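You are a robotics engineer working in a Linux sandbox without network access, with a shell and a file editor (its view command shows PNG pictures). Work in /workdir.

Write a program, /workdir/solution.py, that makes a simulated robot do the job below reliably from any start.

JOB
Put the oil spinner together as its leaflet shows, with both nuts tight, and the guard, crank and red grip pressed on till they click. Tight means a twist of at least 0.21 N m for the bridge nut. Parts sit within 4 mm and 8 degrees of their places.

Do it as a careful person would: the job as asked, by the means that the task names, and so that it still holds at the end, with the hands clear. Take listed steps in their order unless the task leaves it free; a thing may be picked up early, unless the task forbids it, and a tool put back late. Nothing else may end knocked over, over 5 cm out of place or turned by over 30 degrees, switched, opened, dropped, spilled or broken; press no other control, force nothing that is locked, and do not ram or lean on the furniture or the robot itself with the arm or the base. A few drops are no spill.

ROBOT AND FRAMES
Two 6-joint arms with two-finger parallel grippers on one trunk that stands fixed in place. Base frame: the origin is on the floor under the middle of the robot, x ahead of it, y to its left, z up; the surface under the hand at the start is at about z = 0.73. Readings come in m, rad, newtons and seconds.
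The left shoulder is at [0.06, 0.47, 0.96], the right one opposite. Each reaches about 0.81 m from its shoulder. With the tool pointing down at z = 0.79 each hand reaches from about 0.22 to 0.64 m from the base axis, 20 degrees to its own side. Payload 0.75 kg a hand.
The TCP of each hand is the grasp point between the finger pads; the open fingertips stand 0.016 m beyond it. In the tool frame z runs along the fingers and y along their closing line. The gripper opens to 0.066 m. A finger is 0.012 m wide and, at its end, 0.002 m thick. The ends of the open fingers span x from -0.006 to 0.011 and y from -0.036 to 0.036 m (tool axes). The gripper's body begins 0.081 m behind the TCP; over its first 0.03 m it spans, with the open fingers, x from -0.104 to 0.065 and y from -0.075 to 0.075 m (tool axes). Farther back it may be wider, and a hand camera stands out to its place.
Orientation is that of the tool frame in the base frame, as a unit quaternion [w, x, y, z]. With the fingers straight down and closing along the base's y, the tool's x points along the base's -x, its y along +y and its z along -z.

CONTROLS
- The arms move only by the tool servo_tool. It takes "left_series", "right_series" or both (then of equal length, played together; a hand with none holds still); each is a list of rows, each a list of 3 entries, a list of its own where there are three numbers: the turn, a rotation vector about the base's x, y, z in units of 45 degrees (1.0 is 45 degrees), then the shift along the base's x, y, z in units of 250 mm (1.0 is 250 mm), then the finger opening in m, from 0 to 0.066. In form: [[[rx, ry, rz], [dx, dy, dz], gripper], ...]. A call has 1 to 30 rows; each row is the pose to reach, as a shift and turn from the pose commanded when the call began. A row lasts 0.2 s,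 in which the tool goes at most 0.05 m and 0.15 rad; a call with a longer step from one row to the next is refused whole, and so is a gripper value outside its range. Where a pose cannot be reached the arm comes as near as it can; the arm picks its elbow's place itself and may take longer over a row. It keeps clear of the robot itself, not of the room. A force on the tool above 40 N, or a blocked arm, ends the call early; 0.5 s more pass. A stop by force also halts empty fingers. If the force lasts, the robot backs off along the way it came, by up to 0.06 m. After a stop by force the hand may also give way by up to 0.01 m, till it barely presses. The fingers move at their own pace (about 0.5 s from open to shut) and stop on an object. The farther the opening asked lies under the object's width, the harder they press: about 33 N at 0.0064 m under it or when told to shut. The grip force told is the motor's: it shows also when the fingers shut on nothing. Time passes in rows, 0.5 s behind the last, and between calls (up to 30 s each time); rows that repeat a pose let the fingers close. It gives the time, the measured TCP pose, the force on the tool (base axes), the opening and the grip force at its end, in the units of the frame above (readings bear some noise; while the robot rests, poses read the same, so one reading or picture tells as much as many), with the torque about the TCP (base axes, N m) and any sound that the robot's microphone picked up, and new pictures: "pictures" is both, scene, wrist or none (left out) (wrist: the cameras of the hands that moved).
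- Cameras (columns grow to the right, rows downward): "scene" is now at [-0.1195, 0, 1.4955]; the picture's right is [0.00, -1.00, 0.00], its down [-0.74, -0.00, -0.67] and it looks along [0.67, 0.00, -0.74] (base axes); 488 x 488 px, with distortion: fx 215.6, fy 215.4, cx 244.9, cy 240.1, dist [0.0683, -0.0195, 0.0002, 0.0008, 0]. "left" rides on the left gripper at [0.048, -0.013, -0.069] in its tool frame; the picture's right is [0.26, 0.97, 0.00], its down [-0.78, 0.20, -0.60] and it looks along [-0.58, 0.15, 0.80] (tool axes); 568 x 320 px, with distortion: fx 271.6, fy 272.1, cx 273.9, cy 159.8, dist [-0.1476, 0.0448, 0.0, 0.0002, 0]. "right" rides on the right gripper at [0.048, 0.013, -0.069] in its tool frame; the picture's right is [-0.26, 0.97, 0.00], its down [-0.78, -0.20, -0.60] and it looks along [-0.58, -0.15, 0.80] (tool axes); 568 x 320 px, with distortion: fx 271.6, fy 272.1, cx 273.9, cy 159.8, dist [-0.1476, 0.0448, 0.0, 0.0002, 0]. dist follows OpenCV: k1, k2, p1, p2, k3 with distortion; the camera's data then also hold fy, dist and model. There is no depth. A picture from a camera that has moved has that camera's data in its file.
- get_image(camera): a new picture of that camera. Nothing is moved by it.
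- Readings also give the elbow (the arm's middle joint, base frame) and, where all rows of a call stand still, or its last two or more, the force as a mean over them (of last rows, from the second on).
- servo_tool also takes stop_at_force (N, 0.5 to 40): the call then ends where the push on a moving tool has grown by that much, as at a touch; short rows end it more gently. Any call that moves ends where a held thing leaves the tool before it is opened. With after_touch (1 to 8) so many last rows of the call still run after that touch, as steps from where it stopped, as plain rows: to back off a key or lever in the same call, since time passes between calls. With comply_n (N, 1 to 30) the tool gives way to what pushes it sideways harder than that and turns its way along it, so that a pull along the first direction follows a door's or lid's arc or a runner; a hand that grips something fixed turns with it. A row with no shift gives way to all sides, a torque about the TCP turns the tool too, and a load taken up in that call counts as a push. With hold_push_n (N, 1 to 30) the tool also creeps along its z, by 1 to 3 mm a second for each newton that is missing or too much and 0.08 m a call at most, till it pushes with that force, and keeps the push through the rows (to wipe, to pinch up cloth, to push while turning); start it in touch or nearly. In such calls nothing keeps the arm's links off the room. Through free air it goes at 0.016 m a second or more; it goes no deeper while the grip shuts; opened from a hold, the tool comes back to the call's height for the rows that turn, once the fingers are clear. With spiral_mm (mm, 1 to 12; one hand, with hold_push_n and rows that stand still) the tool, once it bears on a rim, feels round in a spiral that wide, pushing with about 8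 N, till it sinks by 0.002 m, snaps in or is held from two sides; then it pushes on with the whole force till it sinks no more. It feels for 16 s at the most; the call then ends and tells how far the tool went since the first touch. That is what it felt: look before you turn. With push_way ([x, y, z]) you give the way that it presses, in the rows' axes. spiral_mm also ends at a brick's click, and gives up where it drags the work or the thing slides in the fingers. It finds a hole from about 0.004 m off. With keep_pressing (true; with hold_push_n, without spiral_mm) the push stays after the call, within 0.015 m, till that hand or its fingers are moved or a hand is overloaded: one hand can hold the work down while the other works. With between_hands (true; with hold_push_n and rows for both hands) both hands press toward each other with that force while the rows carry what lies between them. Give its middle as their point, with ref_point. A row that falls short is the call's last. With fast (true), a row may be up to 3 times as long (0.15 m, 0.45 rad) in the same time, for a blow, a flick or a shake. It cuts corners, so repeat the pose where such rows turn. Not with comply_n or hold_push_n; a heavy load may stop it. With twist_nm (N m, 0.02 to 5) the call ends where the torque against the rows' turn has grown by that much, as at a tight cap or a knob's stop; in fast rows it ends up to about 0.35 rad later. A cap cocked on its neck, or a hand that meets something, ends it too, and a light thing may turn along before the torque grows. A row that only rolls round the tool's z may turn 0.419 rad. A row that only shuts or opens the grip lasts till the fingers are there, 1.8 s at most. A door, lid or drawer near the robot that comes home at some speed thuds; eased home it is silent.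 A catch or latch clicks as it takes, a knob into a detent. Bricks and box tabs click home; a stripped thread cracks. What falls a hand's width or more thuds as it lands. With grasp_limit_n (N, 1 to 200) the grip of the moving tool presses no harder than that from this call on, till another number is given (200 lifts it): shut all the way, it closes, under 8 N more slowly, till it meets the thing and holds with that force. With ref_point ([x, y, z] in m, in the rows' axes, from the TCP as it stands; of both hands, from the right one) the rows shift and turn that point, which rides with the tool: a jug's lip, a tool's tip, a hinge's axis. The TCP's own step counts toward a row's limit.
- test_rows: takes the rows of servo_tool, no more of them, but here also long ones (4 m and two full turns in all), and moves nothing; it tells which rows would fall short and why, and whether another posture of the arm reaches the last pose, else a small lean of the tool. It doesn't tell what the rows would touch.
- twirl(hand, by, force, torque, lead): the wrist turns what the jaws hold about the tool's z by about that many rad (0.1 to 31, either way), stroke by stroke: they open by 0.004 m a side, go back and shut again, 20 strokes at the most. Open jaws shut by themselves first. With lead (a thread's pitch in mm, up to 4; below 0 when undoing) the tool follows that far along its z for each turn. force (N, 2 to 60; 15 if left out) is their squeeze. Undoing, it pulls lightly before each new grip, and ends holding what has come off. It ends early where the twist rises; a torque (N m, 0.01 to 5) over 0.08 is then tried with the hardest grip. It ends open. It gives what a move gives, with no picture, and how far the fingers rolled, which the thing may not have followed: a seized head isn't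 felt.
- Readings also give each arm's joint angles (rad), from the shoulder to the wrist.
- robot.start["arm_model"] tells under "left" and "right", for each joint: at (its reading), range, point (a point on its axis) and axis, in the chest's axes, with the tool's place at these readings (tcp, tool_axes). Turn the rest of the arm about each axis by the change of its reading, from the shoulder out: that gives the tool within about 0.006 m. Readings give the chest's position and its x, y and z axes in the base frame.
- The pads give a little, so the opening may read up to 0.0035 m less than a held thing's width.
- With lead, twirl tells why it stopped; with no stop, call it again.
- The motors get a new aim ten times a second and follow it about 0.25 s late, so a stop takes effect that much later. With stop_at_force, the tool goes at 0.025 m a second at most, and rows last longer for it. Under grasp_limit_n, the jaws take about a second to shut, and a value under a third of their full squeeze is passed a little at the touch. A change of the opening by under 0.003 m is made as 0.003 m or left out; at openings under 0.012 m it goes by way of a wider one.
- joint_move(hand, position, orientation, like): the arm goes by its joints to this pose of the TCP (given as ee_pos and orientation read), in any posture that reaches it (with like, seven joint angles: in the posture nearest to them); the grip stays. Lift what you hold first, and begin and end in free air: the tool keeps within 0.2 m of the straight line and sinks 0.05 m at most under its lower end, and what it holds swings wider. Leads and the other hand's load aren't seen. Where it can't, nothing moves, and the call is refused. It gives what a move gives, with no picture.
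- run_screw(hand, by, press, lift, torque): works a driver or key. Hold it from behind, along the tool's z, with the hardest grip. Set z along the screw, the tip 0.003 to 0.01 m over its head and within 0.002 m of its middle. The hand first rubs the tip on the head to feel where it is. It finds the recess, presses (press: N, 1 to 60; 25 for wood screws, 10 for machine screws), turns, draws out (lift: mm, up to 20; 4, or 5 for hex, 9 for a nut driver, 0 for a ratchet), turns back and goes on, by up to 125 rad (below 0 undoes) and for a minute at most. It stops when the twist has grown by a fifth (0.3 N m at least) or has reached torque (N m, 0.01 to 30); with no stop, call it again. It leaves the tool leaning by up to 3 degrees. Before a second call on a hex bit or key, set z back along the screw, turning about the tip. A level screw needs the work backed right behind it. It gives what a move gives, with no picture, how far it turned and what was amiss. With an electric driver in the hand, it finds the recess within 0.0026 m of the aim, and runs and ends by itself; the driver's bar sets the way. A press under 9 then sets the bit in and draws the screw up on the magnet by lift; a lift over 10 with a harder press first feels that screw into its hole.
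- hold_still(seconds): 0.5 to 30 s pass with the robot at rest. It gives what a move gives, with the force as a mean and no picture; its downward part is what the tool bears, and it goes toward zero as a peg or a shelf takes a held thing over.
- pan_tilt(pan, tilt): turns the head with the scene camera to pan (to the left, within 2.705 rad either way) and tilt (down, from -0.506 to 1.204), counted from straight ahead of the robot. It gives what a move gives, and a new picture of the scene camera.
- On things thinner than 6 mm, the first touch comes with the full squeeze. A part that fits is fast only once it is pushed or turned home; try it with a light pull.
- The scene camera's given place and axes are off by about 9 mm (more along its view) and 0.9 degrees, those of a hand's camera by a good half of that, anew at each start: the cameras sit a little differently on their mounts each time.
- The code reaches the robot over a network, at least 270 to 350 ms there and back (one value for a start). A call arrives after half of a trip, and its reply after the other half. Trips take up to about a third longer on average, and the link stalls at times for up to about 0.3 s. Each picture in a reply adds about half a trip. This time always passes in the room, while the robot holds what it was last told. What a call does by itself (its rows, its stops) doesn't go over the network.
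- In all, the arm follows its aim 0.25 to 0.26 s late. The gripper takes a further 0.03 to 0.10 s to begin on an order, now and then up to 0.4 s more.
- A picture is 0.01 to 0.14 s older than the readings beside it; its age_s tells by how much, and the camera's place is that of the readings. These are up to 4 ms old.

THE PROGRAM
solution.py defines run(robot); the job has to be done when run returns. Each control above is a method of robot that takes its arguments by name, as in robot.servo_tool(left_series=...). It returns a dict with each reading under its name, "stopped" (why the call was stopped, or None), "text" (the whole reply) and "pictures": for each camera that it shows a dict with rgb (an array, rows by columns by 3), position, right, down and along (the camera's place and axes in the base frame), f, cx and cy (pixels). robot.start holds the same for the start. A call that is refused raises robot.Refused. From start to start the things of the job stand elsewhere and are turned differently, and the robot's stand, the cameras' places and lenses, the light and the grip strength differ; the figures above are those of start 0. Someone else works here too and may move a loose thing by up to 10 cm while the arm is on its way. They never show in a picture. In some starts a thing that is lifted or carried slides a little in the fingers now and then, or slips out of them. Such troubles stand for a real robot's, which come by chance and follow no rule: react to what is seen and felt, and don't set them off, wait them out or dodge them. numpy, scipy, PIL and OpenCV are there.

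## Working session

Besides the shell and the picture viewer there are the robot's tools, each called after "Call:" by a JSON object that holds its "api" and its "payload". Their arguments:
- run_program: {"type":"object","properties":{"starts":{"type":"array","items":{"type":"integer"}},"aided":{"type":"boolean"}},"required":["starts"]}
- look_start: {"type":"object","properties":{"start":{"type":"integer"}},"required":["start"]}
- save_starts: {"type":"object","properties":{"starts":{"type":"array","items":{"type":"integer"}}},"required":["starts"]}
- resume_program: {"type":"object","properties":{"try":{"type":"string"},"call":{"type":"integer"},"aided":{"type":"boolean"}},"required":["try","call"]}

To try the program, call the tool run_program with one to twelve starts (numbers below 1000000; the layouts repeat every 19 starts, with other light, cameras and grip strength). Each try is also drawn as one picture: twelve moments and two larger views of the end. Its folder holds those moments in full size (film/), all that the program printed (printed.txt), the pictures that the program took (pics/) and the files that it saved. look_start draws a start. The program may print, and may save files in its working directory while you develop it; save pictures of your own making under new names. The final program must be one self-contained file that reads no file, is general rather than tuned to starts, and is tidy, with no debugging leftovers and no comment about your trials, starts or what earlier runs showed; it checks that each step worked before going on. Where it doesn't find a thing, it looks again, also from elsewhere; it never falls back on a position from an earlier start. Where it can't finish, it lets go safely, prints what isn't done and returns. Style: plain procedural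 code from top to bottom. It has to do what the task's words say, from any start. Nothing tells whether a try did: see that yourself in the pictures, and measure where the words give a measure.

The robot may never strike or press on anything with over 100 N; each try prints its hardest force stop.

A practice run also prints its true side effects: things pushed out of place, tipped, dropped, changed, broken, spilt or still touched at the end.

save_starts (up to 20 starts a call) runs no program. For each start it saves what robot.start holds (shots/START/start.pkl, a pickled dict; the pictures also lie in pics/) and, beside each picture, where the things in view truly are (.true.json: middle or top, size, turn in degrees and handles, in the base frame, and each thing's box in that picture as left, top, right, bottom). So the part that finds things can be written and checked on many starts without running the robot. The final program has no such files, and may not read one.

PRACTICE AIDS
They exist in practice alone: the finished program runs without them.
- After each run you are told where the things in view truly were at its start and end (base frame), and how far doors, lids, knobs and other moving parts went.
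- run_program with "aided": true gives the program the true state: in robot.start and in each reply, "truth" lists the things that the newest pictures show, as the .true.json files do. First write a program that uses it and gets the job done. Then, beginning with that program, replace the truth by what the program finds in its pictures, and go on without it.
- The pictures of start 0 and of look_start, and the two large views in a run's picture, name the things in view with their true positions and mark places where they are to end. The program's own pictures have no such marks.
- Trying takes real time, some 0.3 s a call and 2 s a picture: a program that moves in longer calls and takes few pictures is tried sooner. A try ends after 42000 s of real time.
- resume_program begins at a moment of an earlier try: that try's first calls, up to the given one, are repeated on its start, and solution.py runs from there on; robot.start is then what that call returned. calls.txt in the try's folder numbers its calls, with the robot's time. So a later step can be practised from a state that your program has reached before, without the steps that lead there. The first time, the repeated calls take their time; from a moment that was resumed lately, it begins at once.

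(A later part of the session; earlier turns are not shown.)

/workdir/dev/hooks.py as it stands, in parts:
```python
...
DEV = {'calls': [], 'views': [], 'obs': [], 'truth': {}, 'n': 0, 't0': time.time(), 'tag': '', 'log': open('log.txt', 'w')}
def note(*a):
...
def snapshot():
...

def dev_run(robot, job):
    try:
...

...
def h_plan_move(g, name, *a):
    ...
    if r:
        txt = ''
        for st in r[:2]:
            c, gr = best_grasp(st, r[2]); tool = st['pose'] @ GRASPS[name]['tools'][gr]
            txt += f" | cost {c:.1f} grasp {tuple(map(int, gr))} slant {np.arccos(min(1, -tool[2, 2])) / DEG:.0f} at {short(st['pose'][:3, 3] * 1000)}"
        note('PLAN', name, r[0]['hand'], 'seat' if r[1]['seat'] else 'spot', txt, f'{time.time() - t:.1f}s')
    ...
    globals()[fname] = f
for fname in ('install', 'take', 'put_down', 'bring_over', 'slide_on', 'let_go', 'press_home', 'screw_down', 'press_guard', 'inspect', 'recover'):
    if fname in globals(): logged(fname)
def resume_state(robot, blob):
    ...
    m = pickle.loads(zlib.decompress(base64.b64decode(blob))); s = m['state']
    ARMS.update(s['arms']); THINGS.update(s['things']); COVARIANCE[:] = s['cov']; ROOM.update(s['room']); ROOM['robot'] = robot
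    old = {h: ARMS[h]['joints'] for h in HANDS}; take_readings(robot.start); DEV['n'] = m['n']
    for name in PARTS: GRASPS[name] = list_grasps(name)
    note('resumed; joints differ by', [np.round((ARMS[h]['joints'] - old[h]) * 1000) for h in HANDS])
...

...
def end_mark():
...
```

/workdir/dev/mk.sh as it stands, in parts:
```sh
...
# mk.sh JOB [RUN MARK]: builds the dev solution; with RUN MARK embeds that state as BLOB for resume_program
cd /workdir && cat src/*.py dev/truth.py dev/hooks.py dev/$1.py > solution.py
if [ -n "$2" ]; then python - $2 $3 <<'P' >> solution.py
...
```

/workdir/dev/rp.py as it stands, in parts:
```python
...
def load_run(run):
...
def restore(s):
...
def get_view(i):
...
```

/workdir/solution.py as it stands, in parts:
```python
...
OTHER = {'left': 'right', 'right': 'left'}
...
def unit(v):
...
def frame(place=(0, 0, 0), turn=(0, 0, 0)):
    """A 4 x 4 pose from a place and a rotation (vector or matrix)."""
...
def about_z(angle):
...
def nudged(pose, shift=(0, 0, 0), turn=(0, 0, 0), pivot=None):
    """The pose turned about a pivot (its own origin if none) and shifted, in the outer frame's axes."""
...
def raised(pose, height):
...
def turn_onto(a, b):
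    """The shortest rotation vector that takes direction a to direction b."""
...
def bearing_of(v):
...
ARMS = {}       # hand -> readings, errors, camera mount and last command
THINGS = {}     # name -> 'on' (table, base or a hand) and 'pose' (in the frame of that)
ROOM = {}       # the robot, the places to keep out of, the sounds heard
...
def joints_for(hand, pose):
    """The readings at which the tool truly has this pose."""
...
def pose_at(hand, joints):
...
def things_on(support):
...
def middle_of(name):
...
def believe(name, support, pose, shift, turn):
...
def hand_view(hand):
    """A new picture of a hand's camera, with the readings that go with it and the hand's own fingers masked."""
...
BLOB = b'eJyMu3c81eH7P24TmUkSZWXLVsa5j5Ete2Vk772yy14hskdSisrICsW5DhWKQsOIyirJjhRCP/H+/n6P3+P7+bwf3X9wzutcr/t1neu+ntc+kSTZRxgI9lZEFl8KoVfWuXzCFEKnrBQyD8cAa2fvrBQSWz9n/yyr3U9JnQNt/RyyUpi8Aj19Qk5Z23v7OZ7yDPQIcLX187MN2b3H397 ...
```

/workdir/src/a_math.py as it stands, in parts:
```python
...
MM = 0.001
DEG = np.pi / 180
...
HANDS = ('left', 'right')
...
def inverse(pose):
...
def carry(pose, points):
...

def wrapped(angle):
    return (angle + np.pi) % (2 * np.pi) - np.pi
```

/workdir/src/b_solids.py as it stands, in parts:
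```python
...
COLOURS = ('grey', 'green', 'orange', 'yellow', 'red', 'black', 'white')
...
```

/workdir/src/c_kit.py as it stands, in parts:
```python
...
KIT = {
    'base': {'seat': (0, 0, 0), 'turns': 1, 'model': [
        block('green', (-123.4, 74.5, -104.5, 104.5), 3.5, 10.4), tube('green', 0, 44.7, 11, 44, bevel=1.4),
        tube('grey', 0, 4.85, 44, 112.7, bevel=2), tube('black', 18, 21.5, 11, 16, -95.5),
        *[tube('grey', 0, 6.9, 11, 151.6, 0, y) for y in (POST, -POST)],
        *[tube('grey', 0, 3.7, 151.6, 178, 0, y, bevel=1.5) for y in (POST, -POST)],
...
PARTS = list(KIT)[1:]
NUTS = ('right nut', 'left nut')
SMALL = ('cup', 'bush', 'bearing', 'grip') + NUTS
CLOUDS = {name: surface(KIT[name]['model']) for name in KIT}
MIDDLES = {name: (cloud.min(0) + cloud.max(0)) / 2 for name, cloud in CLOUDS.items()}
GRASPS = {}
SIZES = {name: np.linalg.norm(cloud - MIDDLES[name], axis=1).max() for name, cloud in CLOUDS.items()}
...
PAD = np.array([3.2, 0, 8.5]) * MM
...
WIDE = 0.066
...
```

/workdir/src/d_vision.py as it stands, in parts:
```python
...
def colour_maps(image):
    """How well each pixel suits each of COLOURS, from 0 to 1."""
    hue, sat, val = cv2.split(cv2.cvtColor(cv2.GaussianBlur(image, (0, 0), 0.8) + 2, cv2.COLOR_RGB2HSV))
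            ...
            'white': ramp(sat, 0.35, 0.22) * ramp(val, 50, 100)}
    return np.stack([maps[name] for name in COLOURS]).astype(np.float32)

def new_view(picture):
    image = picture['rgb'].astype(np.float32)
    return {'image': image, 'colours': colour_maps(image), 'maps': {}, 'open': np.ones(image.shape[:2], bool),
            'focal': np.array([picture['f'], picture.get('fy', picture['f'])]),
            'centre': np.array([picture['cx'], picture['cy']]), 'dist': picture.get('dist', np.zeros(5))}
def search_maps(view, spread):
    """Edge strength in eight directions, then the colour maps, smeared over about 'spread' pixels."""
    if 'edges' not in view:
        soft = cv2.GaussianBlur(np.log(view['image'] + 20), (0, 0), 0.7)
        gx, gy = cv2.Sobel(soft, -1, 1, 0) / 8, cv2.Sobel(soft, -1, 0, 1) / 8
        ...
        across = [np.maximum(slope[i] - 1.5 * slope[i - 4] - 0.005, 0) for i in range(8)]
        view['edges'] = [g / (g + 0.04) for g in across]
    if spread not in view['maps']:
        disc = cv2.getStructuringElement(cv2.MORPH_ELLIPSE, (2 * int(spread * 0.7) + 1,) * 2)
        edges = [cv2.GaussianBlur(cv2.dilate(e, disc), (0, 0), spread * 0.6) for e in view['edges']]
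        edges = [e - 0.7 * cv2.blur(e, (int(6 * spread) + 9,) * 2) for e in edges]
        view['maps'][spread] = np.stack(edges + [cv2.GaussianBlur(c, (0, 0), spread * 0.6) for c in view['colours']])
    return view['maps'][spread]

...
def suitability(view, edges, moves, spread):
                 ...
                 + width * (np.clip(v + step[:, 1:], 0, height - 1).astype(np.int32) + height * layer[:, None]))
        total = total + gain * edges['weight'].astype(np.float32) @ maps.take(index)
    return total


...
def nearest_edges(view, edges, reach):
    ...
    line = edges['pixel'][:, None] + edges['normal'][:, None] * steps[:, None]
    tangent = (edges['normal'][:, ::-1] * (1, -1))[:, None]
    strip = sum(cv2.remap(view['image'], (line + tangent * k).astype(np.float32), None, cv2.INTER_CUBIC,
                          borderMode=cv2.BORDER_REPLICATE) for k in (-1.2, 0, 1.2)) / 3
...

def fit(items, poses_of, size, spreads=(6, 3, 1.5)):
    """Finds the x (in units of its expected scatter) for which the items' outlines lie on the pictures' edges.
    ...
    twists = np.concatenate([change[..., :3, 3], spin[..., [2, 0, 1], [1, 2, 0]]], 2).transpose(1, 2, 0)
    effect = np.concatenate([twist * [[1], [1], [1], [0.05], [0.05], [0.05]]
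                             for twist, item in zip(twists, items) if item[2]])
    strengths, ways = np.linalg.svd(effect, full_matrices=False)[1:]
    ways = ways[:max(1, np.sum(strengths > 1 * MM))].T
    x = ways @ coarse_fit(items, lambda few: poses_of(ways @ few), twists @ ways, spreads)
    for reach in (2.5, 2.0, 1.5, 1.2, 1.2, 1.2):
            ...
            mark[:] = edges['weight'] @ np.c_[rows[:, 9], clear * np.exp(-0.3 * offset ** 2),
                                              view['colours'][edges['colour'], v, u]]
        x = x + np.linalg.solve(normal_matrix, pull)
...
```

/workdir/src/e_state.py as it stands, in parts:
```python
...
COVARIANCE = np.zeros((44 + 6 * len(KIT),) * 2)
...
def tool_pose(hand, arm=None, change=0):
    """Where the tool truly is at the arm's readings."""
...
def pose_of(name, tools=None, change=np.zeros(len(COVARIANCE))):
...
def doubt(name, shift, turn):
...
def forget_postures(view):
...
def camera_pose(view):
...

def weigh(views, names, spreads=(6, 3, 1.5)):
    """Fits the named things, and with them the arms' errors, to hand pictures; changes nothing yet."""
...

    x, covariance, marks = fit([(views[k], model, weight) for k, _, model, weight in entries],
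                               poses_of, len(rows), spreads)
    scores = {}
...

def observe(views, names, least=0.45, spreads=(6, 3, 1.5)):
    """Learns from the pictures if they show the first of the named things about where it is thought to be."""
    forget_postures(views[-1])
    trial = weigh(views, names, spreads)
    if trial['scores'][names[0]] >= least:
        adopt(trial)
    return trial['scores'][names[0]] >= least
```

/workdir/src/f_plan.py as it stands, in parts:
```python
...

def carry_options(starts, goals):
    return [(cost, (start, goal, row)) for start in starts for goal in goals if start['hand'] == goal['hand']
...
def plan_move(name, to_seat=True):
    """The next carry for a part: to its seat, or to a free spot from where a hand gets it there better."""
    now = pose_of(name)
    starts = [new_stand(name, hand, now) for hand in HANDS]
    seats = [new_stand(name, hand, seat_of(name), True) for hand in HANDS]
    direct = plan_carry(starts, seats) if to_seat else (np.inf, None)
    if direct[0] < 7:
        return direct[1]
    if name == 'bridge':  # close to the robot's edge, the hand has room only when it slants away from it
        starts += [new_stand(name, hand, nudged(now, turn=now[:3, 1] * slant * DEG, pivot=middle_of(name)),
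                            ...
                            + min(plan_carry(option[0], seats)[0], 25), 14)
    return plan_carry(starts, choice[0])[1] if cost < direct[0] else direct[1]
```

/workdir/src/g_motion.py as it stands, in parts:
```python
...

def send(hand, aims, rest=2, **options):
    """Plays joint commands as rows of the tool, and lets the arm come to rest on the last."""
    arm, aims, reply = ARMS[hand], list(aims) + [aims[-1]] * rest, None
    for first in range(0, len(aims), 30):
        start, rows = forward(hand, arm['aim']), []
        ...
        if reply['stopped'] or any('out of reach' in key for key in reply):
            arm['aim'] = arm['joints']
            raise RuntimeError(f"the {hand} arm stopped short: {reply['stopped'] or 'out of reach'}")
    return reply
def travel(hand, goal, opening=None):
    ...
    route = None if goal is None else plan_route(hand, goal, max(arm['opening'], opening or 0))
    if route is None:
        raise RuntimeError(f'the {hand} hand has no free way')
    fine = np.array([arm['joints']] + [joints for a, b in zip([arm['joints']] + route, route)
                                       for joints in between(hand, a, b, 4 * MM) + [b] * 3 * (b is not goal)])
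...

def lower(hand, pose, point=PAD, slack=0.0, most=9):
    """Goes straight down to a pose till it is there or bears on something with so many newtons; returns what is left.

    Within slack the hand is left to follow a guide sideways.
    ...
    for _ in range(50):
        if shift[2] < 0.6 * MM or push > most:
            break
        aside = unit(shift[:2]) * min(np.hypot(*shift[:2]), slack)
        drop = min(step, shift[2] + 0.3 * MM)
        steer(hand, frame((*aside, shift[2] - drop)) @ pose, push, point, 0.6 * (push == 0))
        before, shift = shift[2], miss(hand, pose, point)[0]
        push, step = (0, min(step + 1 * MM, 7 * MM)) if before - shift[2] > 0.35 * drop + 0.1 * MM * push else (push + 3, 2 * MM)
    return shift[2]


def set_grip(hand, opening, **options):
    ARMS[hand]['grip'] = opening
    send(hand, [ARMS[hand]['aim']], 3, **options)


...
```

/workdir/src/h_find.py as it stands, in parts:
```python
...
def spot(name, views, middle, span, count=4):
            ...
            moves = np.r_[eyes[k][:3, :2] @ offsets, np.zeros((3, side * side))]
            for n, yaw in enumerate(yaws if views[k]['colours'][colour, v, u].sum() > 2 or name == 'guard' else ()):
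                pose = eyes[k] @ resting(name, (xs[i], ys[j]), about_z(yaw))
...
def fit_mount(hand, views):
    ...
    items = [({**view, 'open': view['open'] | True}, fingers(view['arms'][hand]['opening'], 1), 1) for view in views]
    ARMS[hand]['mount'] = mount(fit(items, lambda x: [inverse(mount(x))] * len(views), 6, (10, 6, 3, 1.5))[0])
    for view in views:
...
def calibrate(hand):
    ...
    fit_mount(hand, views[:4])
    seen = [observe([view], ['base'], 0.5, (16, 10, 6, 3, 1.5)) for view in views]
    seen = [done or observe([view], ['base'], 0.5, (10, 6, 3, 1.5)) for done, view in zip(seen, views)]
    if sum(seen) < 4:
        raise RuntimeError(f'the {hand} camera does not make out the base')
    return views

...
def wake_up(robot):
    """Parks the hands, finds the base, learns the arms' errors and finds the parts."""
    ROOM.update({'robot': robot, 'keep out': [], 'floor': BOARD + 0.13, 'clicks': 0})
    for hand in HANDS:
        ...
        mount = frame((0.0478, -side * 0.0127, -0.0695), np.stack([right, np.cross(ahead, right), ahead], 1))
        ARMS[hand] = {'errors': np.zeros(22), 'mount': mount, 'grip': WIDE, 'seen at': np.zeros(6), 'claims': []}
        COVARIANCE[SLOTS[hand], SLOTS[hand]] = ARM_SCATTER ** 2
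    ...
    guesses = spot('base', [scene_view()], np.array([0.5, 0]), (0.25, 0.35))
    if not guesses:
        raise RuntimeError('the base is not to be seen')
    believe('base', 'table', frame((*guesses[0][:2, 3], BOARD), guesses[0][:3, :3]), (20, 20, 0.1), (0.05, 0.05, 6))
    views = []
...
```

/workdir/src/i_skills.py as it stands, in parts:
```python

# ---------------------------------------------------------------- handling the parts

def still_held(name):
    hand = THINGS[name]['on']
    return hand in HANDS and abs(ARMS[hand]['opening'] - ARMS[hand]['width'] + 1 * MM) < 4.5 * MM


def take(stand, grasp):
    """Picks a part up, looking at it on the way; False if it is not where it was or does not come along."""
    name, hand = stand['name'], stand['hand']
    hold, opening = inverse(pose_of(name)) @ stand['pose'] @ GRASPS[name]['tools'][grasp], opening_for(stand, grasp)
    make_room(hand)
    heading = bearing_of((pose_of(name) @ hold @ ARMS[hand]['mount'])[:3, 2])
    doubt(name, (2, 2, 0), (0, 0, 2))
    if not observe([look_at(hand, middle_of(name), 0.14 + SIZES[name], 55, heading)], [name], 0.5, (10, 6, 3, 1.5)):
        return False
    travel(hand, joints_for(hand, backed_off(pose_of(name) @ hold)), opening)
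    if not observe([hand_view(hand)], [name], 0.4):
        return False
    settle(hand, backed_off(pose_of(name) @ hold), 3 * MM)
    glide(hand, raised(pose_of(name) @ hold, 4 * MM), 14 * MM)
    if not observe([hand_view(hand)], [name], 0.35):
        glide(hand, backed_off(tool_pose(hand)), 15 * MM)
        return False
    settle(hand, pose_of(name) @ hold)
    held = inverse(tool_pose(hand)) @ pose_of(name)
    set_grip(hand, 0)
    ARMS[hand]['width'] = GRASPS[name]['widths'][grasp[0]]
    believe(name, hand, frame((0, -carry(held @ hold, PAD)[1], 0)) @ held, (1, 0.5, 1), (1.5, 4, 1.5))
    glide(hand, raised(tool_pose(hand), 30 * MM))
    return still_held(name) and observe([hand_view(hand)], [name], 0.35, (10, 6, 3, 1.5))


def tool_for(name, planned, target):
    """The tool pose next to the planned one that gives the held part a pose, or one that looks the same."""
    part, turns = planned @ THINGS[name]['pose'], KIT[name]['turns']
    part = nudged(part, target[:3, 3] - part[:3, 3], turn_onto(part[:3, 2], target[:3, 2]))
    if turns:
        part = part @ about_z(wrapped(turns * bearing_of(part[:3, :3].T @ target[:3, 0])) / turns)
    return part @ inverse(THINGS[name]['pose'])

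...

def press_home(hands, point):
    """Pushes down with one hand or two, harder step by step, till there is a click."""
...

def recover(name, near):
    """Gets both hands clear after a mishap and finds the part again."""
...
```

```bash
cd /workdir && for d in runs/010_start2 runs/010_start8 runs/006_start0 runs/006_start21; do echo $d; ls -la --time-style=full-iso $d | head -12; tail -2 $d/printed.txt | cut -c1-200; done; nproc; free -g
```

```text
runs/010_start2
total 4616
drwxr-xr-x  4 agent agent    4096 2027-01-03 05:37:47.816591319 +0000 .
drwxr-xr-x 26 agent agent    4096 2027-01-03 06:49:56.396773892 +0000 ..
-rw-r--r--  1 agent agent    9589 1970-01-01 00:00:00.000000000 +0000 calls.txt
drwxr-xr-x  2 agent agent    4096 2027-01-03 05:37:47.784591318 +0000 film
-rw-r--r--  1 agent agent  930722 1970-01-01 00:00:00.000000000 +0000 film.png
-rw-r--r--  1 agent agent 3751147 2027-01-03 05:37:37.140590869 +0000 log.pkl
drwxr-xr-x  2 agent agent    4096 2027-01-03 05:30:24.576045727 +0000 pics
-rw-r--r--  1 agent agent     207 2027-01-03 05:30:27.297924344 +0000 printed.txt
-rw-r--r--  1 agent agent    6746 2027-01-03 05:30:24.241957838 +0000 solution.py
left [-0.    -0.401  1.848 -0.     1.521 -0.   ] [ -2.    -17.308   2.816  -0.     -4.448  -5.   ] 1.9
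right [ 0.    -0.401  1.848  0.     1.521  0.   ] [ -2.    -15.308   2.816   2.     -6.448   3.   ] 4.0
runs/010_start8
total 4620
drwxr-xr-x  4 agent agent    4096 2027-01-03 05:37:42.580591098 +0000 .
drwxr-xr-x 26 agent agent    4096 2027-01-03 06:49:56.396773892 +0000 ..
-rw-r--r--  1 agent agent    9588 1970-01-01 00:00:00.000000000 +0000 calls.txt
drwxr-xr-x  2 agent agent    4096 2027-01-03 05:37:42.544591097 +0000 film
-rw-r--r--  1 agent agent  937984 1970-01-01 00:00:00.000000000 +0000 film.png
-rw-r--r--  1 agent agent 3748591 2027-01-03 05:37:31.532590632 +0000 log.pkl
drwxr-xr-x  2 agent agent    4096 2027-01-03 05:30:24.039998973 +0000 pics
-rw-r--r--  1 agent agent     207 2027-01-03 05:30:26.756618297 +0000 printed.txt
-rw-r--r--  1 agent agent    6746 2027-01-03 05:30:23.640658268 +0000 solution.py
left [-0.    -0.401  1.848 -0.     1.521 -0.   ] [ -2.    -15.308  -0.184  -0.     -4.448  -0.   ] 1.9
right [ 0.    -0.401  1.848  0.     1.521  0.   ] [ -3.    -17.308   2.816   0.     -8.448  -3.   ] 3.9
runs/006_start0
total 40580
drwxr-xr-x  4 agent agent     4096 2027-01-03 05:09:25.924519536 +0000 .
drwxr-xr-x 26 agent agent     4096 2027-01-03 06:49:56.396773892 +0000 ..
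-rw-r--r--  1 agent agent     2736 1970-01-01 00:00:00.000000000 +0000 calls.txt
drwxr-xr-x  2 agent agent     4096 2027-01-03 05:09:25.908519536 +0000 film
-rw-r--r--  1 agent agent   918134 1970-01-01 00:00:00.000000000 +0000 film.png
-rw-r--r--  1 agent agent 40601533 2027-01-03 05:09:18.728519233 +0000 log.pkl
drwxr-xr-x  2 agent agent     4096 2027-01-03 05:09:15.873021810 +0000 pics
-rw-r--r--  1 agent agent        0 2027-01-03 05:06:42.823560811 +0000 printed.txt
-rw-r--r--  1 agent agent     6128 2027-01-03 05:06:42.464799994 +0000 solution.py
runs/006_start21
total 684
drwxr-xr-x  4 agent agent   4096 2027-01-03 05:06:47.684512862 +0000 .
drwxr-xr-x 26 agent agent   4096 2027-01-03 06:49:56.396773892 +0000 ..
drwxr-xr-x  2 agent agent   4096 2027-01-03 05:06:47.676512862 +0000 film
-rw-r--r--  1 agent agent 668182 1970-01-01 00:00:00.000000000 +0000 film.png
drwxr-xr-x  2 agent agent   4096 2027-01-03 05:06:43.351520879 +0000 pics
-rw-r--r--  1 agent agent    790 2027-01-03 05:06:43.697243196 +0000 printed.txt
-rw-r--r--  1 agent agent   6128 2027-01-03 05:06:43.071294248 +0000 solution.py
Refused: 0.0661 is not a number from 0 to 0.066
2
               total        used        free      shared  buff/cache   available
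Mem:               3           0           3           0           0           3
Swap:              0           0           0
```

```bash
cd /workdir && head -c 1500 runs/019_start0/calls.txt; echo; python - <<'P'
import pickle,collections
D=pickle.load(open('runs/014_start0/dev.pkl','rb'))
t0=0; tot=collections.Counter(); cnt=collections.Counter()
for c in D['calls']:
    t=c['r'].get('t',t0); tag=[x for x in c['tag'] if not x.startswith(('h_','<','f')) or x in('find','follow')]
    key=(c['k'],tuple(x for x in tag if x in('travel','settle','glide','lower','set_grip','ease','park','hand_view'))[:1])
    tot[key]+=t-t0; cnt[key]+=1; t0=t
for k,v in tot.most_common(): print(k,cnt[k],round(v))
P
```

```text
1 1.9 s joint_move
2 4.2 s joint_move
3 4.6 s get_image
4 14.3 s servo_tool
5 14.6 s get_image
6 18.2 s servo_tool
7 18.5 s get_image
8 21.5 s servo_tool
9 21.8 s get_image
10 26.5 s servo_tool
11 26.8 s get_image
12 30.1 s servo_tool
13 30.4 s get_image
14 33.9 s servo_tool
15 34.2 s get_image
16 40.1 s servo_tool
17 40.5 s get_image
18 44.0 s servo_tool
19 44.3 s get_image
20 47.8 s servo_tool
21 48.1 s get_image
22 51.8 s servo_tool
23 52.2 s get_image
24 58.1 s servo_tool
25 58.4 s get_image
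26 61.9 s servo_tool
27 62.2 s get_image
28 65.3 s servo_tool
29 65.6 s get_image
30 70.5 s servo_tool
31 70.7 s get_image
32 73.8 s servo_tool
33 74.1 s get_image
34 77.6 s servo_tool
35 78.0 s get_image
36 83.9 s servo_tool
37 84.2 s get_image
38 87.8 s servo_tool
39 88.2 s get_image
40 91.6 s servo_tool
41 92.0 s get_image
42 95.7 s servo_tool
43 96.0 s get_image
44 101.8 s servo_tool
45 102.2 s get_image
46 106.8 s servo_tool
47 107.2 s get_image
48 113.7 s servo_tool
49 114.0 s get_image
50 118.3 s servo_tool
51 118.6 s get_image
52 130.7 s servo_tool
53 131.8 s joint_move
54 137.8 s servo_tool
55 138.1 s get_image
56 142.7 s servo_tool
57 143.0 s get_image
58 150.6 s servo_tool
59 150.9 s get_image
60 155.3 s servo_tool
61 155.6 s get_image
62 163.2 s servo_tool
63 163.5 s get_image
64 167.8 s servo_tool
65 168.1 s get_image
66 177.7 s servo_tool
67 178.0 s get_image
68 182.3 s servo_tool
69 182.6 s get_image
70 189.3 s servo_tool
71 189.7 s get_image
72 194.1 s servo_tool
73 19
('servo_tool', ('travel',)) 52 287
('servo_tool', ('glide',)) 29 50
('servo_tool', ('lower',)) 27 42
('servo_tool', ('settle',)) 22 34
('servo_tool', ('park',)) 2 20
('joint_move', ('park',)) 4 6
('servo_tool', ('set_grip',)) 3 5
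('servo_tool', ('ease',)) 1 3
('get_image', ()) 1 0
('get_image', ('hand_view',)) 61 0
```

```bash
cd /workdir && cp -r src tmp/src_023 && python - <<'P'
def edit(p, *pairs):
    s=open(p).read()
    for a,b in pairs:
        assert s.count(a)==1, (p,a,s.count(a))
        s=s.replace(a,b)
    open(p,'w').write(s)
open('dev/ed.py','w').write('''def edit(p, *pairs):
    p='/workdir/'+p; s=open(p).read()
    for a,b in pairs:
        assert s.count(a)==1, (p,a,s.count(a))
        s=s.replace(a,b)
    open(p,'w').write(s)
''')
edit('src/d_vision.py',
('"""How well each pixel suits each of COLOURS, from 0 to 1."""','"""How well each pixel suits each of COLOURS, in percent."""'),
("    return np.stack([maps[name] for name in COLOURS]).astype(np.float32)","    return np.stack([100 * maps[name] for name in COLOURS]).astype(np.uint8)"),
("""    image = picture['rgb'].astype(np.float32)
    return {'image': image, 'colours': colour_maps(image), 'maps': {}, 'open': np.ones(image.shape[:2], bool),
""","""    image = picture['rgb']
    return {'image': image, 'colours': colour_maps(np.float32(image)), 'maps': {}, 'open': np.ones(image.shape[:2], bool),
"""),
('''then the colour maps, smeared over about 'spread' pixels."""
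    if 'edges' not in view:
        soft = cv2.GaussianBlur(np.log(view['image'] + 20), (0, 0), 0.7)''','''then the colour maps, in percent and smeared over about 'spread' pixels."""
    maps = view['maps']
    if 'edges' not in maps:
        soft = cv2.GaussianBlur(np.log(np.float32(view['image']) + 20), (0, 0), 0.7)'''),
("""        view['edges'] = [g / (g + 0.04) for g in across]
    if spread not in view['maps']:""","""        maps['edges'] = [np.uint8(100 * g / (g + 0.04) + 0.5) for g in across]
    if spread not in maps:"""),
("""        edges = [cv2.GaussianBlur(cv2.dilate(e, disc), (0, 0), spread * 0.6) for e in view['edges']]
        edges = [e - 0.7 * cv2.blur(e, (int(6 * spread) + 9,) * 2) for e in edges]
        view['maps'][spread] = np.stack(edges + [cv2.GaussianBlur(c, (0, 0), spread * 0.6) for c in view['colours']])
    return view['maps'][spread]""","""        layers = [cv2.GaussianBlur(np.float32(layer), (0, 0), spread * 0.6)
                  for layer in [cv2.dilate(edges, disc) for edges in maps['edges']] + list(view['colours'])]
        layers[:8] = [edges - 0.7 * cv2.blur(edges, (int(6 * spread) + 9,) * 2) for edges in layers[:8]]
        maps[spread] = np.rint(layers).astype(np.int8)
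    return maps[spread]"""),
("@ maps.take(index)\n    return total\n","@ maps.take(index).astype(np.float32)\n    return total / 100\n"),
("""    tangent = (edges['normal'][:, ::-1] * (1, -1))[:, None]
    strip = sum(cv2.remap(view['image'], ""","""    tangent, image = (edges['normal'][:, ::-1] * (1, -1))[:, None], np.float32(view['image'])
    strip = sum(cv2.remap(image, """),
("def fit(items, poses_of, size, spreads=(6, 3, 1.5)):","def fit(items, poses_of, size):"),
("""    effect = np.concatenate([twist * [[1], [1], [1], [0.05], [0.05], [0.05]]
                             for twist, item in zip(twists, items) if item[2]])
    strengths, ways = np.linalg.svd(effect, full_matrices=False)[1:]
    ways = ways[:max(1, np.sum(strengths > 1 * MM))].T
""","""    fitted = [item[2] > 0 for item in items]
    effects = twists[fitted] * [[1], [1], [1], [0.05], [0.05], [0.05]]
    strengths, ways = np.linalg.svd(np.concatenate(effects), full_matrices=False)[1:]
    ways = ways[:max(1, np.sum(strengths > 1 * MM))].T
    widest = np.max(np.linalg.norm(effects, 2, (1, 2)) / np.linalg.norm(before[fitted, :3, 3], axis=1))
    spreads = (16, 10, 6, 3, 1.5)[int(widest < 3.5 * DEG) + int(widest < 0.8 * DEG):]
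"""),
("view['colours'][edges['colour'], v, u]]","view['colours'][edges['colour'], v, u] / 100]"),
)
edit('src/a_math.py',
("def wrapped(angle):\n    return (angle + np.pi) % (2 * np.pi) - np.pi\n","def wrapped(angle):\n    return (angle + np.pi) % (2 * np.pi) - np.pi\n\n\ndef expect(condition, complaint):\n    if not condition:\n        raise RuntimeError(complaint)\n"))
edit('src/e_state.py',
("def weigh(views, names, spreads=(6, 3, 1.5)):","def weigh(views, names):"),
("""for k, _, model, weight in entries],
                               poses_of, len(rows), spreads)""","for k, _, model, weight in entries], poses_of, len(rows))"),
('''def observe(views, names, least=0.45, spreads=(6, 3, 1.5)):
    """Learns from the pictures if they show the first of the named things about where it is thought to be."""
    forget_postures(views[-1])
    trial = weigh(views, names, spreads)
    if trial['scores'][names[0]] >= least:
        adopt(trial)
    return trial['scores'][names[0]] >= least
''','''def observe(views, names, least=0.45, jump=None):
    """Learns from the pictures if they show the first of the named things about where it is thought to be.

    It may also have made a jump of so many mm and degrees, if that suits the pictures clearly better.
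    """
    forget_postures(views[-1])
    name, trial, steady = names[0], weigh(views, names), COVARIANCE.copy()
    if jump and trial['scores'][name] < 0.78:
        doubt(name, *jump)
        jumped = weigh(views, names)
        if jumped['scores'][name] > max(trial['scores'][name], least) + 0.06:
            trial = jumped
        else:
            COVARIANCE[:] = steady
    if trial['scores'][name] >= least:
        adopt(trial)
    for view in views:
        view['maps'].clear()
    return trial['scores'][name] >= least
'''))
edit('src/h_find.py',
(".sum() > 2 or",".sum() > 200 or"),
(", 6, (10, 6, 3, 1.5))[0])",", 6)[0])"),
("0.5, (16, 10, 6, 3, 1.5))","0.5)"),
("0.5, (10, 6, 3, 1.5))","0.5)"),
("""    if sum(seen) < 4:
        raise RuntimeError(f'the {hand} camera does not make out the base')
""","    expect(sum(seen) >= 4, f'the {hand} camera does not make out the base')\n"),
("""    if not guesses:
        raise RuntimeError('the base is not to be seen')
""","    expect(guesses, 'the base is not to be seen')\n"),
)
P
cat dev/load.py dev/t_spot.py dev/t_plan.py; cat > dev/t_obs.py <<'E'
# replays all observe calls of a run with the present code and compares
exec(open('/workdir/dev/rp.py').read().split("if __name__")[0])
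import time
load_run(sys.argv[1]); t0=time.time()
for i,o in enumerate(D['obs']):
    if o['f']!='observe': continue
    n=o['names'][0]
    restore(o['after']); views=[get_view(v) for v in o['views']]
    ref=carry(inverse(camera_pose(views[0])),carry(pose_of(n,{h:tool_pose(h,views[0]['arms'][h]) for h in HANDS}),MIDDLES[n]))
    restore(o['before']); t=time.time(); forget_postures(views[-1]); tr=weigh(views,o['names']); adopt(tr)
    new=carry(inverse(camera_pose(views[0])),carry(pose_of(n,{h:tool_pose(h,views[0]['arms'][h]) for h in HANDS}),MIDDLES[n]))
    d=np.linalg.norm(new-ref)*1000
    if d>0.5 or tr['scores'][n]<0.6: print(i,n,f"{tr['scores'][n]:.2f} d={d:.1f} {time.time()-t:.1f}s")
    VC.clear()
print('total',time.time()-t0)
E
OMP_NUM_THREADS=1 python dev/t_obs.py 14; OMP_NUM_THREADS=1 python dev/t_obs.py 19
```

```text
import glob,sys,json,time,pickle,os
sys.path.insert(0,'/workdir/dev')
for f in sorted(glob.glob('/workdir/src/*.py')): exec(compile(open(f).read(),f,'exec'))
exec(open('/workdir/dev/truth.py').read())
from show import mont
np.set_printoptions(precision=3,suppress=True,linewidth=200)
import sys; argv=sys.argv[1:]; __name__='x'
exec(open('/workdir/dev/rp.py').read())
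for run in argv:
    load_run(run)
    T={}
    T=layout_truth(int(glob.glob(f'/workdir/runs/{int(run.partition("_")[0]):03d}_start{run.partition("_")[2] or "*"}')[0].split('start')[1]))
    for o in D['obs']:
        if o['f']!='spot': continue
        restore(o['before']); n=o['names'][0]; t=time.time()
        vs=[get_view(i) for i in o['views']]; t=time.time()
        r=spot(n,vs,*o.get('a',(np.array([0.4,0.02]),(0.27,0.58))))
        print(n,f'{time.time()-t:.1f}s',np.array(T[n]['centre'][:2])*1000,*[(carry(p,MIDDLES[n])[:2]-T[n]['centre'][:2])*1000 for p in r])
exec(open('/workdir/dev/load.py').read())
def setup(s):
    THINGS.clear()
    for h,sg in(('left',1),('right',-1)):
        q=backward(h,frame((.3,sg*.5,1.1),(0,170*DEG,0)))
        ARMS[h]=dict(joints=q,rest=np.eye(4),errors=np.zeros(22),opening=.066)
    for n,t in layout_truth(s).items(): believe(n,'table',true_pose(n,t) if t['tilt']>50 else resting(n,t['centre'],frame(turn=true_pose(n,t)[:3,:3])),1,1)
    THINGS['base']['pose'][2,3]=BOARD
    ROOM['keep out']=[carry(pose_of('base'),surface([block('white',(118,120,-260,260),-8,265,(208,210,-260,260))],12*MM))]
    ROOM['floor']=BOARD
    ROOM['board']=cv2.convexHull(np.concatenate([carry(pose_of(n),CLOUDS[n])[:,:2] for n in THINGS if n not in SMALL]).astype(np.float32))
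def desc(st,row):
    c,g=best_grasp(st,row); T=st['pose']@GRASPS[st['name']]['tools'][g]; q=st['joints'][0][g]
    gp=hand_gaps(st['hand'],q,fingers(opening_for(st,g))+HAND_BODY,st['cloud'],st['floor'])
    return f"[{c:.1f} az{bearing_of(T[:3,2])/DEG:.0f} t{np.arccos(min(1,-T[2,2]))/DEG:.0f} b{st['joints'][:,g[0],g[1],2].min()-BEND:.2f} g{gp[1]/MM:.0f} k{GRASPS[st['name']]['costs'][g[0]]:.1f}]"
if __name__=='__main__':
  for s in map(int,sys.argv[1:]):
    setup(s); print('layout',s,pose_of('base')[:2,3],[n for n in KIT if n not in THINGS])
    for n in PARTS:
        if n not in THINGS: continue
        t=time.time(); out=[]
        for k in range(3):
            m=plan_move(n)
            if m is None: out.append('NONE'); break
            a,b,row=m; out.append(a['hand'][0].upper()+desc(a,row)+desc(b,row)+('' if b['seat'] else f" via {b['pose'][:2,3]} {b['pose'][2,2]:.1f}"))
            if b['seat']: break
            THINGS[n]['pose']=b['pose']
        believe(n,'base',frame(np.array(KIT[n]['seat'])*MM),1,1)
        if len(out)>1 or 'NONE' in out or best_grasp(a,row)[0]+best_grasp(b,row)[0]>4 or n=='guard': print(f' {n} {time.time()-t:.1f}s',' '.join(out))
total 9.933106660842896
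54 guard 0.57 d=0.0 0.8s
total 20.44910192489624
```

```bash
cd /workdir && python - <<'P'
import sys; sys.path.insert(0,'dev')
from ed import edit
edit('src/g_motion.py',
('''def send(hand, aims, rest=2, **options):
    """Plays joint commands as rows of the tool, and lets the arm come to rest on the last."""
    arm, aims, reply = ARMS[hand], list(aims) + [aims[-1]] * rest, None
''','''def send(hand, aims, rest=2, opening=None, **options):
    """Sets the fingers, plays joint commands as rows of the tool, and lets the arm come to rest on the last."""
    arm, reply = ARMS[hand], None
    if opening is not None:
        arm['grip'], aims = opening, [arm['aim']] + aims
    aims = aims + aims[-1:] * rest
'''),
("""            arm['aim'] = arm['joints']
""","""            arm.update(aim=arm['joints'], width=np.inf if 'left the tool' in reply['text'] else arm['width'])
"""),
("""    if route is None:
        raise RuntimeError(f'the {hand} hand has no free way')
""","    expect(route, f'the {hand} hand has no free way')\n"),
('''def lower(hand, pose, point=PAD, slack=0.0, most=9):
    """Goes straight down to a pose till it is there or bears on something with so many newtons; returns what is left.
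''','''def feed(hand, pose, point=PAD, slack=0.0, most=9, way=1):
    """Goes straight down (or up) to a pose till it is there or held back by so many newtons; returns what is left.
'''),
("""        if shift[2] < 0.6 * MM or push > most:
            break
        aside = unit(shift[:2]) * min(np.hypot(*shift[:2]), slack)
        drop = min(step, shift[2] + 0.3 * MM)
        steer(hand, frame((*aside, shift[2] - drop)) @ pose, push, point, 0.6 * (push == 0))
        before, shift = shift[2], miss(hand, pose, point)[0]
        push, step = (0, min(step + 1 * MM, 7 * MM)) if before - shift[2] > 0.35 * drop + 0.1 * MM * push else (push + 3, 2 * MM)
    return shift[2]


def set_grip(hand, opening, **options):
    ARMS[hand]['grip'] = opening
    send(hand, [ARMS[hand]['aim']], 3, **options)
""","""        if way * shift[2] < 0.6 * MM or push > most:
            break
        aside = unit(shift[:2]) * min(np.hypot(*shift[:2]), slack)
        drop = min(step, way * shift[2] + 0.3 * MM)
        steer(hand, frame((*aside, shift[2] - way * drop)) @ pose, way * push, point, 0.6 * (push == 0))
        before, shift = shift[2], miss(hand, pose, point)[0]
        went = way * (before - shift[2]) > 0.35 * drop + 0.1 * MM * push
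        push, step = (0, min(step + 1 * MM, 7 * MM)) if went else (push + 3, 2 * MM)
    return way * shift[2]


def set_grip(hand, opening, **options):
    send(hand, [], 2, opening, **options)
"""))
edit('src/h_find.py',
("'seen at': np.zeros(6), 'claims': []}","'width': np.inf, 'seen at': np.zeros(6),\n                      'claims': []}"),
("'clicks': 0})","'clicks': 0, 'fast': set()})"))
edit('src/f_plan.py',
("def carry_options(starts, goals):",'''def chosen(stand, row):
    """The stand with the best grasp of a row: its tool pose, the openings and the postures that the arm passes."""
    grasp, grasps = best_grasp(stand, row)[1], GRASPS[stand['name']]
    expect(grasp, f"no hand has room to handle the {stand['name']}")
    return {**{key: stand[key] for key in ('name', 'hand', 'pose', 'seat')}, 'row': row,
            'tool': stand['pose'] @ grasps['tools'][grasp], 'width': grasps['widths'][grasp[0]],
            'opening': opening_for(stand, grasp), 'postures': stand['joints'][(slice(None), *grasp)]}


def carry_options(starts, goals):'''),
("""    if direct[0] < 7:
        return direct[1]
    if name == 'bridge':""","""    choice = direct[1] if direct[0] < 7 else plan_detour(name, starts, seats, direct[0]) or direct[1]
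    expect(choice, f'no hand has room to take the {name}')
    return chosen(choice[0], choice[2]), chosen(choice[1], choice[2])


def plan_set_down(name, hand, row):
    \"\"\"A free spot for a part that is in the hand already.\"\"\"
    stands = [new_stand(name, hand, resting(name, spot, about_z(angle * DEG)), bother=tightness)
              for tightness, spot in free_spots(name) for angle in range(0, 360, 30 if KIT[name]['turns'] else 360)]
    expect(stands, f'there is no room to put the {name} down')
    return chosen(min(stands, key=lambda stand: best_grasp(stand, row)[0]), row)


def plan_detour(name, starts, seats, most):
    \"\"\"The first carry of the best way to the seat by a free spot, or None if that costs too much.\"\"\"
    now = pose_of(name)
    if name == 'bridge':"""),
("""    now = pose_of(name)
    starts = [new_stand(name, hand, now) for hand in HANDS]
""","""    starts = [new_stand(name, hand, pose_of(name)) for hand in HANDS]
"""),
("if cost < direct[0] else direct[1]","if cost < most else None"),
)
edit('src/c_kit.py',
("SMALL = (","FASTENED = ('guard', 'crank', 'grip') + NUTS\nSMALL = ("))
s=open('src/i_skills.py').read()
keep=s[s.index('def press_home'):s.index('def recover')]
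open('src/i_skills.py','w').write('''

# ---------------------------------------------------------------- handling the parts

SLIDE = ((4, 0, 4), (1, 12, 1))     # mm and degrees by which a part may slide in the fingers


def still_held(name):
    hand = THINGS[name]['on']
    return hand in HANDS and abs(ARMS[hand]['opening'] - ARMS[hand]['width'] + 1 * MM) < 4.5 * MM


def height_of(name):
    """In mm over the foot of the spindle."""
    return KIT[name]['seat'][2] + (pose_of(name) - seat_of(name))[2, 3] / MM


def in_seat(name):
    """Whether a part sits in its place, or on the way there if it has yet to be fastened."""
    off, seat = inverse(seat_of(name)) @ pose_of(name), KIT[name]['seat'][2]
    highest = seat if name in ROOM['fast'] else KIT[name].get('loose', seat)
    return np.hypot(*off[:2, 3]) < 3.5 * MM and off[2, 2] > np.cos(6 * DEG) and seat - 3.5 < height_of(name) < highest + 3


def reach_for(stand):
    """Brings the open fingers round a part, looking at it on the way."""
    name, hand = stand['name'], stand['hand']
    hold, gone = inverse(pose_of(name)) @ stand['tool'], f'the {name} is not where it was'
    make_room(hand)
    heading = bearing_of((stand['tool'] @ ARMS[hand]['mount'])[:3, 2])
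    doubt(name, (2, 2, 0), (0, 0, 2))
    expect(observe([look_at(hand, middle_of(name), 0.14 + SIZES[name], 55, heading)], [name], 0.5), gone)
    travel(hand, joints_for(hand, backed_off(pose_of(name) @ hold)), stand['opening'])
    ARMS[hand]['at work'] = stand
    expect(observe([hand_view(hand)], [name], 0.4), gone)
    settle(hand, backed_off(pose_of(name) @ hold), 3 * MM)
    glide(hand, raised(pose_of(name) @ hold, 4 * MM), 14 * MM)
    expect(observe([hand_view(hand)], [name], 0.35), gone)
    settle(hand, pose_of(name) @ hold)
    return hold


def take(stand):
    name, hand = stand['name'], stand['hand']
    hold = reach_for(stand)
    held = inverse(tool_pose(hand)) @ pose_of(name)
    set_grip(hand, 0)
    ARMS[hand]['width'] = stand['width']
    believe(name, hand, frame((0, -carry(held @ hold, PAD)[1], 0)) @ held, (1, 0.5, 1), (1.5, 4, 1.5))
    lift(name)
    expect(seen_in_hand(name), f'the {name} did not come along')


def lift(name):
    """Lifts the held part; with no more than a light pull as long as it is on its guides."""
    hand, rise = THINGS[name]['on'], (KIT[name]['gates'][0] + 8 - height_of(name)) * MM
    if np.hypot(*(pose_of(name) - seat_of(name))[:2, 3]) < 12 * MM:
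        left = feed(hand, raised(tool_pose(hand), rise), slack=1 * MM, most=6, way=-1)
        expect(left < 3 * MM, f'the {name} sticks')
    else:
        glide(hand, raised(tool_pose(hand), 30 * MM))


def seen_in_hand(name):
    doubt(name, (0.5, 0, 0.5), (0.3, 1.5, 0.3))
    return still_held(name) and observe([hand_view(THINGS[name]['on'])], [name], 0.35, SLIDE)


def tool_for(stand, target):
    """The tool pose next to the planned one that gives the held part a pose, or one that looks the same."""
    held, turns = THINGS[stand['name']]['pose'], KIT[stand['name']]['turns']
    part = stand['tool'] @ held
    part = nudged(part, target[:3, 3] - part[:3, 3], turn_onto(part[:3, 2], target[:3, 2]))
    if turns:
        part = part @ about_z(wrapped(turns * bearing_of(part[:3, :3].T @ target[:3, 0])) / turns)
    return part @ inverse(held)


def leave_on_base(name):
    if THINGS[name]['on'] in HANDS:
        believe(name, 'base', inverse(pose_of('base')) @ pose_of(name), 1, 1.5)


def let_go(stand):
    """Opens the hand, leaves the part on the table or the base and backs off."""
    name, hand = stand['name'], stand['hand']
    ease(hand)
    if stand['seat']:
        leave_on_base(name)
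    else:
        lay_down(name, pose_of(name))
    set_grip(hand, stand['opening'])
    glide(hand, backed_off(tool_pose(hand)), 22 * MM)
    ARMS[hand]['at work'] = None


def put_down(stand):
    """Carries the held part to a free spot and lowers it till it touches."""
    name, hand = stand['name'], stand['hand']
    travel(hand, joints_for(hand, tool_for(stand, raised(stand['pose'], 20 * MM))))
    if seen_in_hand(name):
        glide(hand, tool_for(stand, raised(stand['pose'], 8 * MM)))
    feed(hand, tool_for(stand, raised(stand['pose'], -1.5 * MM)), slack=3 * MM, most=0)
    let_go(stand)
    expect(observe([hand_view(hand)], [name], 0.45), f'the {name} did not stay where it was put')


def watch(name):
    """Both cameras tell how a part stands to what is built so far."""
    built = [each for each in things_on('base') if each != name]
    jump = SLIDE if THINGS[name]['on'] in HANDS else (3, 4)
    expect(observe([hand_view(hand) for hand in HANDS], [name, 'base'] + built, 0.35, jump),
           f'the {name} is not to be seen at the base')


def bring_over(stand):
    """Carries the held part over its seat, and brings the other hand's camera to see it from the side."""
    name, hand = stand['name'], stand['hand']
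    gate = KIT[name]['gates'][0]
    make_room(hand)
    travel(hand, joints_for(hand, tool_for(stand, seat_of(name, gate + 14))))
    ARMS[hand]['claims'] = [pose_at(hand, joints) for joints in stand['postures']]
    viewpoint = plan_viewpoint(OTHER[hand], seat_of(name, gate)[:3, 3], 0.15 + 0.7 * SIZES[name], 22 * DEG)
    ARMS[hand]['claims'] = []
    travel(OTHER[hand], viewpoint, WIDE)
    doubt(name, (1, 0, 1), (0.5, 3, 0.5))
    doubt('base', (1, 1, 0), (0, 0, 0.5))
    watch(name)


def slide_on(stand):
    """Lowers the held part through its gates; where it catches, it is lifted and tried again a little aside."""
    name, hand = stand['name'], stand['hand']
    gates, seat = KIT[name]['gates'], KIT[name]['seat'][2]
    for gate, end in zip(gates, [gate + 4 for gate in gates[1:]] + [seat - 0.5]):
        for count, aside in enumerate(((0, 0), (0, 0), (1.5, 0), (-1.5, 0), (0, 1.5), (0, -1.5))):
            if count or gate == gates[0]:
                glide(hand, tool_for(stand, seat_of(name, gate + 6)))
                settle(hand, tool_for(stand, seat_of(name, gate + 5)), 1.2 * MM, THINGS[name]['pose'][:3, 3])
                watch(name)
            shift, foot = frame(np.r_[aside, 0] * MM), THINGS[name]['pose'][:3, 3]
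            if count or gate == gates[0]:
                settle(hand, shift @ tool_for(stand, seat_of(name, gate + 2.5)), 0.6 * MM, foot)
            feed(hand, shift @ tool_for(stand, seat_of(name, end)), foot, 0.3 * MM + np.hypot(*aside) * MM)
            doubt(name, (0.5, 0, 0.5), (0.5, 1.5, 0.5))
            watch(name)
            if in_seat(name) if gate == gates[-1] else height_of(name) < end + 3:
                break
        else:
            raise RuntimeError(f'the {name} does not go on')


'''+keep.replace('lower(','feed(')+'''def recover(name):
    """After a mishap, puts the part down if it is still held, or else gets the hand clear and finds the part again."""
    if name in THINGS and still_held(name):
        hand = THINGS[name]['on']
        lift(name)
        put_down(plan_set_down(name, hand, ARMS[hand]['at work']['row']))
        return
    near = middle_of(name) if name in THINGS else None
    THINGS.pop(name, None)
    for hand, arm in ARMS.items():
        if arm['at work']:
            set_grip(hand, arm['at work']['opening'])
            glide(hand, backed_off(tool_pose(hand)))
            arm['at work'] = None
    search(name, near)


def put_on(stand):
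    name, heard = stand['name'], ROOM['clicks']
    bring_over(stand)
    slide_on(stand)
    if name in NUTS:
        screw_down(stand)
    elif ROOM['clicks'] > heard or name in ('crank', 'grip') and press_home([stand['hand']], PAD):
        ROOM['fast'].add(name)
    let_go(stand)
    watch(name)


def install(name, to_seat=True):
    mishap = None
    for _ in range(12):
        try:
            if mishap:
                recover(name)
                mishap = None
            elif not to_seat and pose_of(name)[2, 2] > 0.99:
                return
            elif not in_seat(name):
                start, goal = plan_move(name, to_seat)
                take(start)
                (put_on if goal['seat'] else put_down)(goal)
            elif name == 'guard' and name not in ROOM['fast']:
                if press_guard():
                    ROOM['fast'].add(name)
                watch(name)
            else:
                return
        except RuntimeError as error:
            mishap = str(error)
            print(f'{name}: {mishap}')
    raise RuntimeError(mishap or f'the {name} does not stay in its place')
''')
edit('src/h_find.py',("'claims': []}","'claims': [], 'at work': None}"))
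edit('dev/hooks.py',
("""        for st in r[:2]:
            c, gr = best_grasp(st, r[2]); tool = st['pose'] @ GRASPS[name]['tools'][gr]
            txt += f" | cost {c:.1f} grasp {tuple(map(int, gr))} slant""","""        for st in r[:2]:
            tool = st['tool']
            txt += f" | strain {strain(st['postures']).max():.1f} az {bearing_of(tool[:3, 2] - tool[:3, 0]) / DEG:.0f} slant"""),
("'let_go', 'press_home'","'let_go', 'put_on', 'press_home'"),
("ROOM['robot'] = robot\n","ROOM['robot'] = robot\n    ROOM.setdefault('fast', set()); [(a.setdefault('at work', None), a.setdefault('width', np.inf)) for a in ARMS.values()]\n"),
("def dev_run(robot, job):","""_print = print
def print(*a, **k):
    if 'file' not in k: note('PRINT', *a)
    _print(*a, **k)
class Enough(Exception): pass
def dev_run(robot, job):"""),
)
P
cat > dev/j_b.py <<'E'

def screw_down(stand):
    DEV['marks'].append(dict(n=DEV['n'], f='screw_down', args=[stand], state=snapshot())); note(f"mark{len(DEV['marks']) - 1} screw")
    raise Enough()
KIT['right nut']['loose'] = 177
def job(robot):
    name, opening, _ = resume_state(robot, BLOB)
    let_go(dict(name=name, opening=opening, seat=True, hand=THINGS[name]['on']))
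    watch(name)
    for name in PARTS[4:8]:
        install(name)
    end_mark()

def run(robot):
    dev_run(robot, job)
E
dev/mk.sh j_b 19 30; python -m pyflakes solution.py 2>/dev/null | head
```

```text
/workdir/runs/019_start0 call 409 let_go
```

Call:
{"api": "resume_program", "payload": {"try": "019_start0", "call": 409, "aided": true}}

```text
start 0: the program ran to its end; ended at 1363 s after 285 calls; force stops 0; side effects: spinner nut0 is still touched; picture: runs/024_start0/film.png
truly, at the start (base frame, m): drip cup middle [0.434, 0.447, 0.751], turned 114.0 degrees; oil pan middle [0.273, 0.248, 0.752], turned -180.0 degrees; thrust bush middle [0.32, 0.446, 0.745], turned 177.0 degrees; spin basket middle [0.239, -0.172, 0.797], turned -167.0 degrees; spinner lid middle [0.443, -0.195, 0.75], turned -90.0 degrees; bridge bar middle [0.238, 0.02, 0.744], turned -90.0 degrees; top bearing middle [0.497, 0.422, 0.748], turned -14.0 degrees; splash guard middle [0.438, 0.265, 0.771], turned 81.0 degrees; bridge nut middle [0.248, -0.305, 0.745], turned -90.0 degrees; bridge nut middle [0.299, -0.417, 0.742], turned -20.0 degrees; crank middle [0.317, -0.289, 0.752], turned 147.0 degrees; crank grip middle [0.517, -0.344, 0.749], turned 26.0 degrees; spinner base middle [0.409, 0.02, 0.827], turned -90.0 degrees; beige work board middle [0.358, 0.02, 0.738], turned -90.0 degrees; spinner leaflet middle [0.662, 0.054, 0.863], turned -91.0 degrees
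truly, at the end (base frame, m): drip cup middle [0.336, 0.02, 0.763], turned 113.0 degrees; oil pan middle [0.42, 0.02, 0.796], turned -89.0 degrees; spin basket middle [0.433, 0.019, 0.869], turned 131.0 degrees; spinner lid middle [0.433, 0.02, 0.874], turned -131.0 degrees; bridge bar middle [0.432, 0.02, 0.896], turned 90.0 degrees; top bearing middle [0.497, 0.422, 0.748], turned -14.0 degrees; splash guard middle [0.433, 0.02, 0.835], turned 32.0 degrees; bridge nut middle [0.433, -0.068, 0.917], turned 29.0 degrees; bridge nut middle [0.299, -0.417, 0.742], turned -21.0 degrees; crank middle [0.317, -0.289, 0.752], turned 147.0 degrees; crank grip middle [0.344, -0.134, 0.754], turned 117.0 degrees; spinner base middle [0.409, 0.02, 0.827], turned -90.0 degrees; beige work board middle [0.358, 0.02, 0.738], turned -90.0 degrees; spinner leaflet middle [0.662, 0.054, 0.863], turned -91.0 degrees
bridge: the left arm stopped short: stopped in row 5 (left hand): the held thing left the tool; the commanded pose is now the measured one
] else put_down)(goal)
    ~~~~~~~~~~~~~~~~~~~~~~~~~~~~~~~~~~~~~~^^^^^^
  File "solution.py", line 1781, in f
    r = g(*a, **k)
  File "solution.py", line 1610, in put_on
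    screw_down(stand)
    ~~~~~~~~~~^^^^^^^
  File "solution.py", line 1805, in screw_down
    raise Enough()
<run_path>.Enough

real 626s
```

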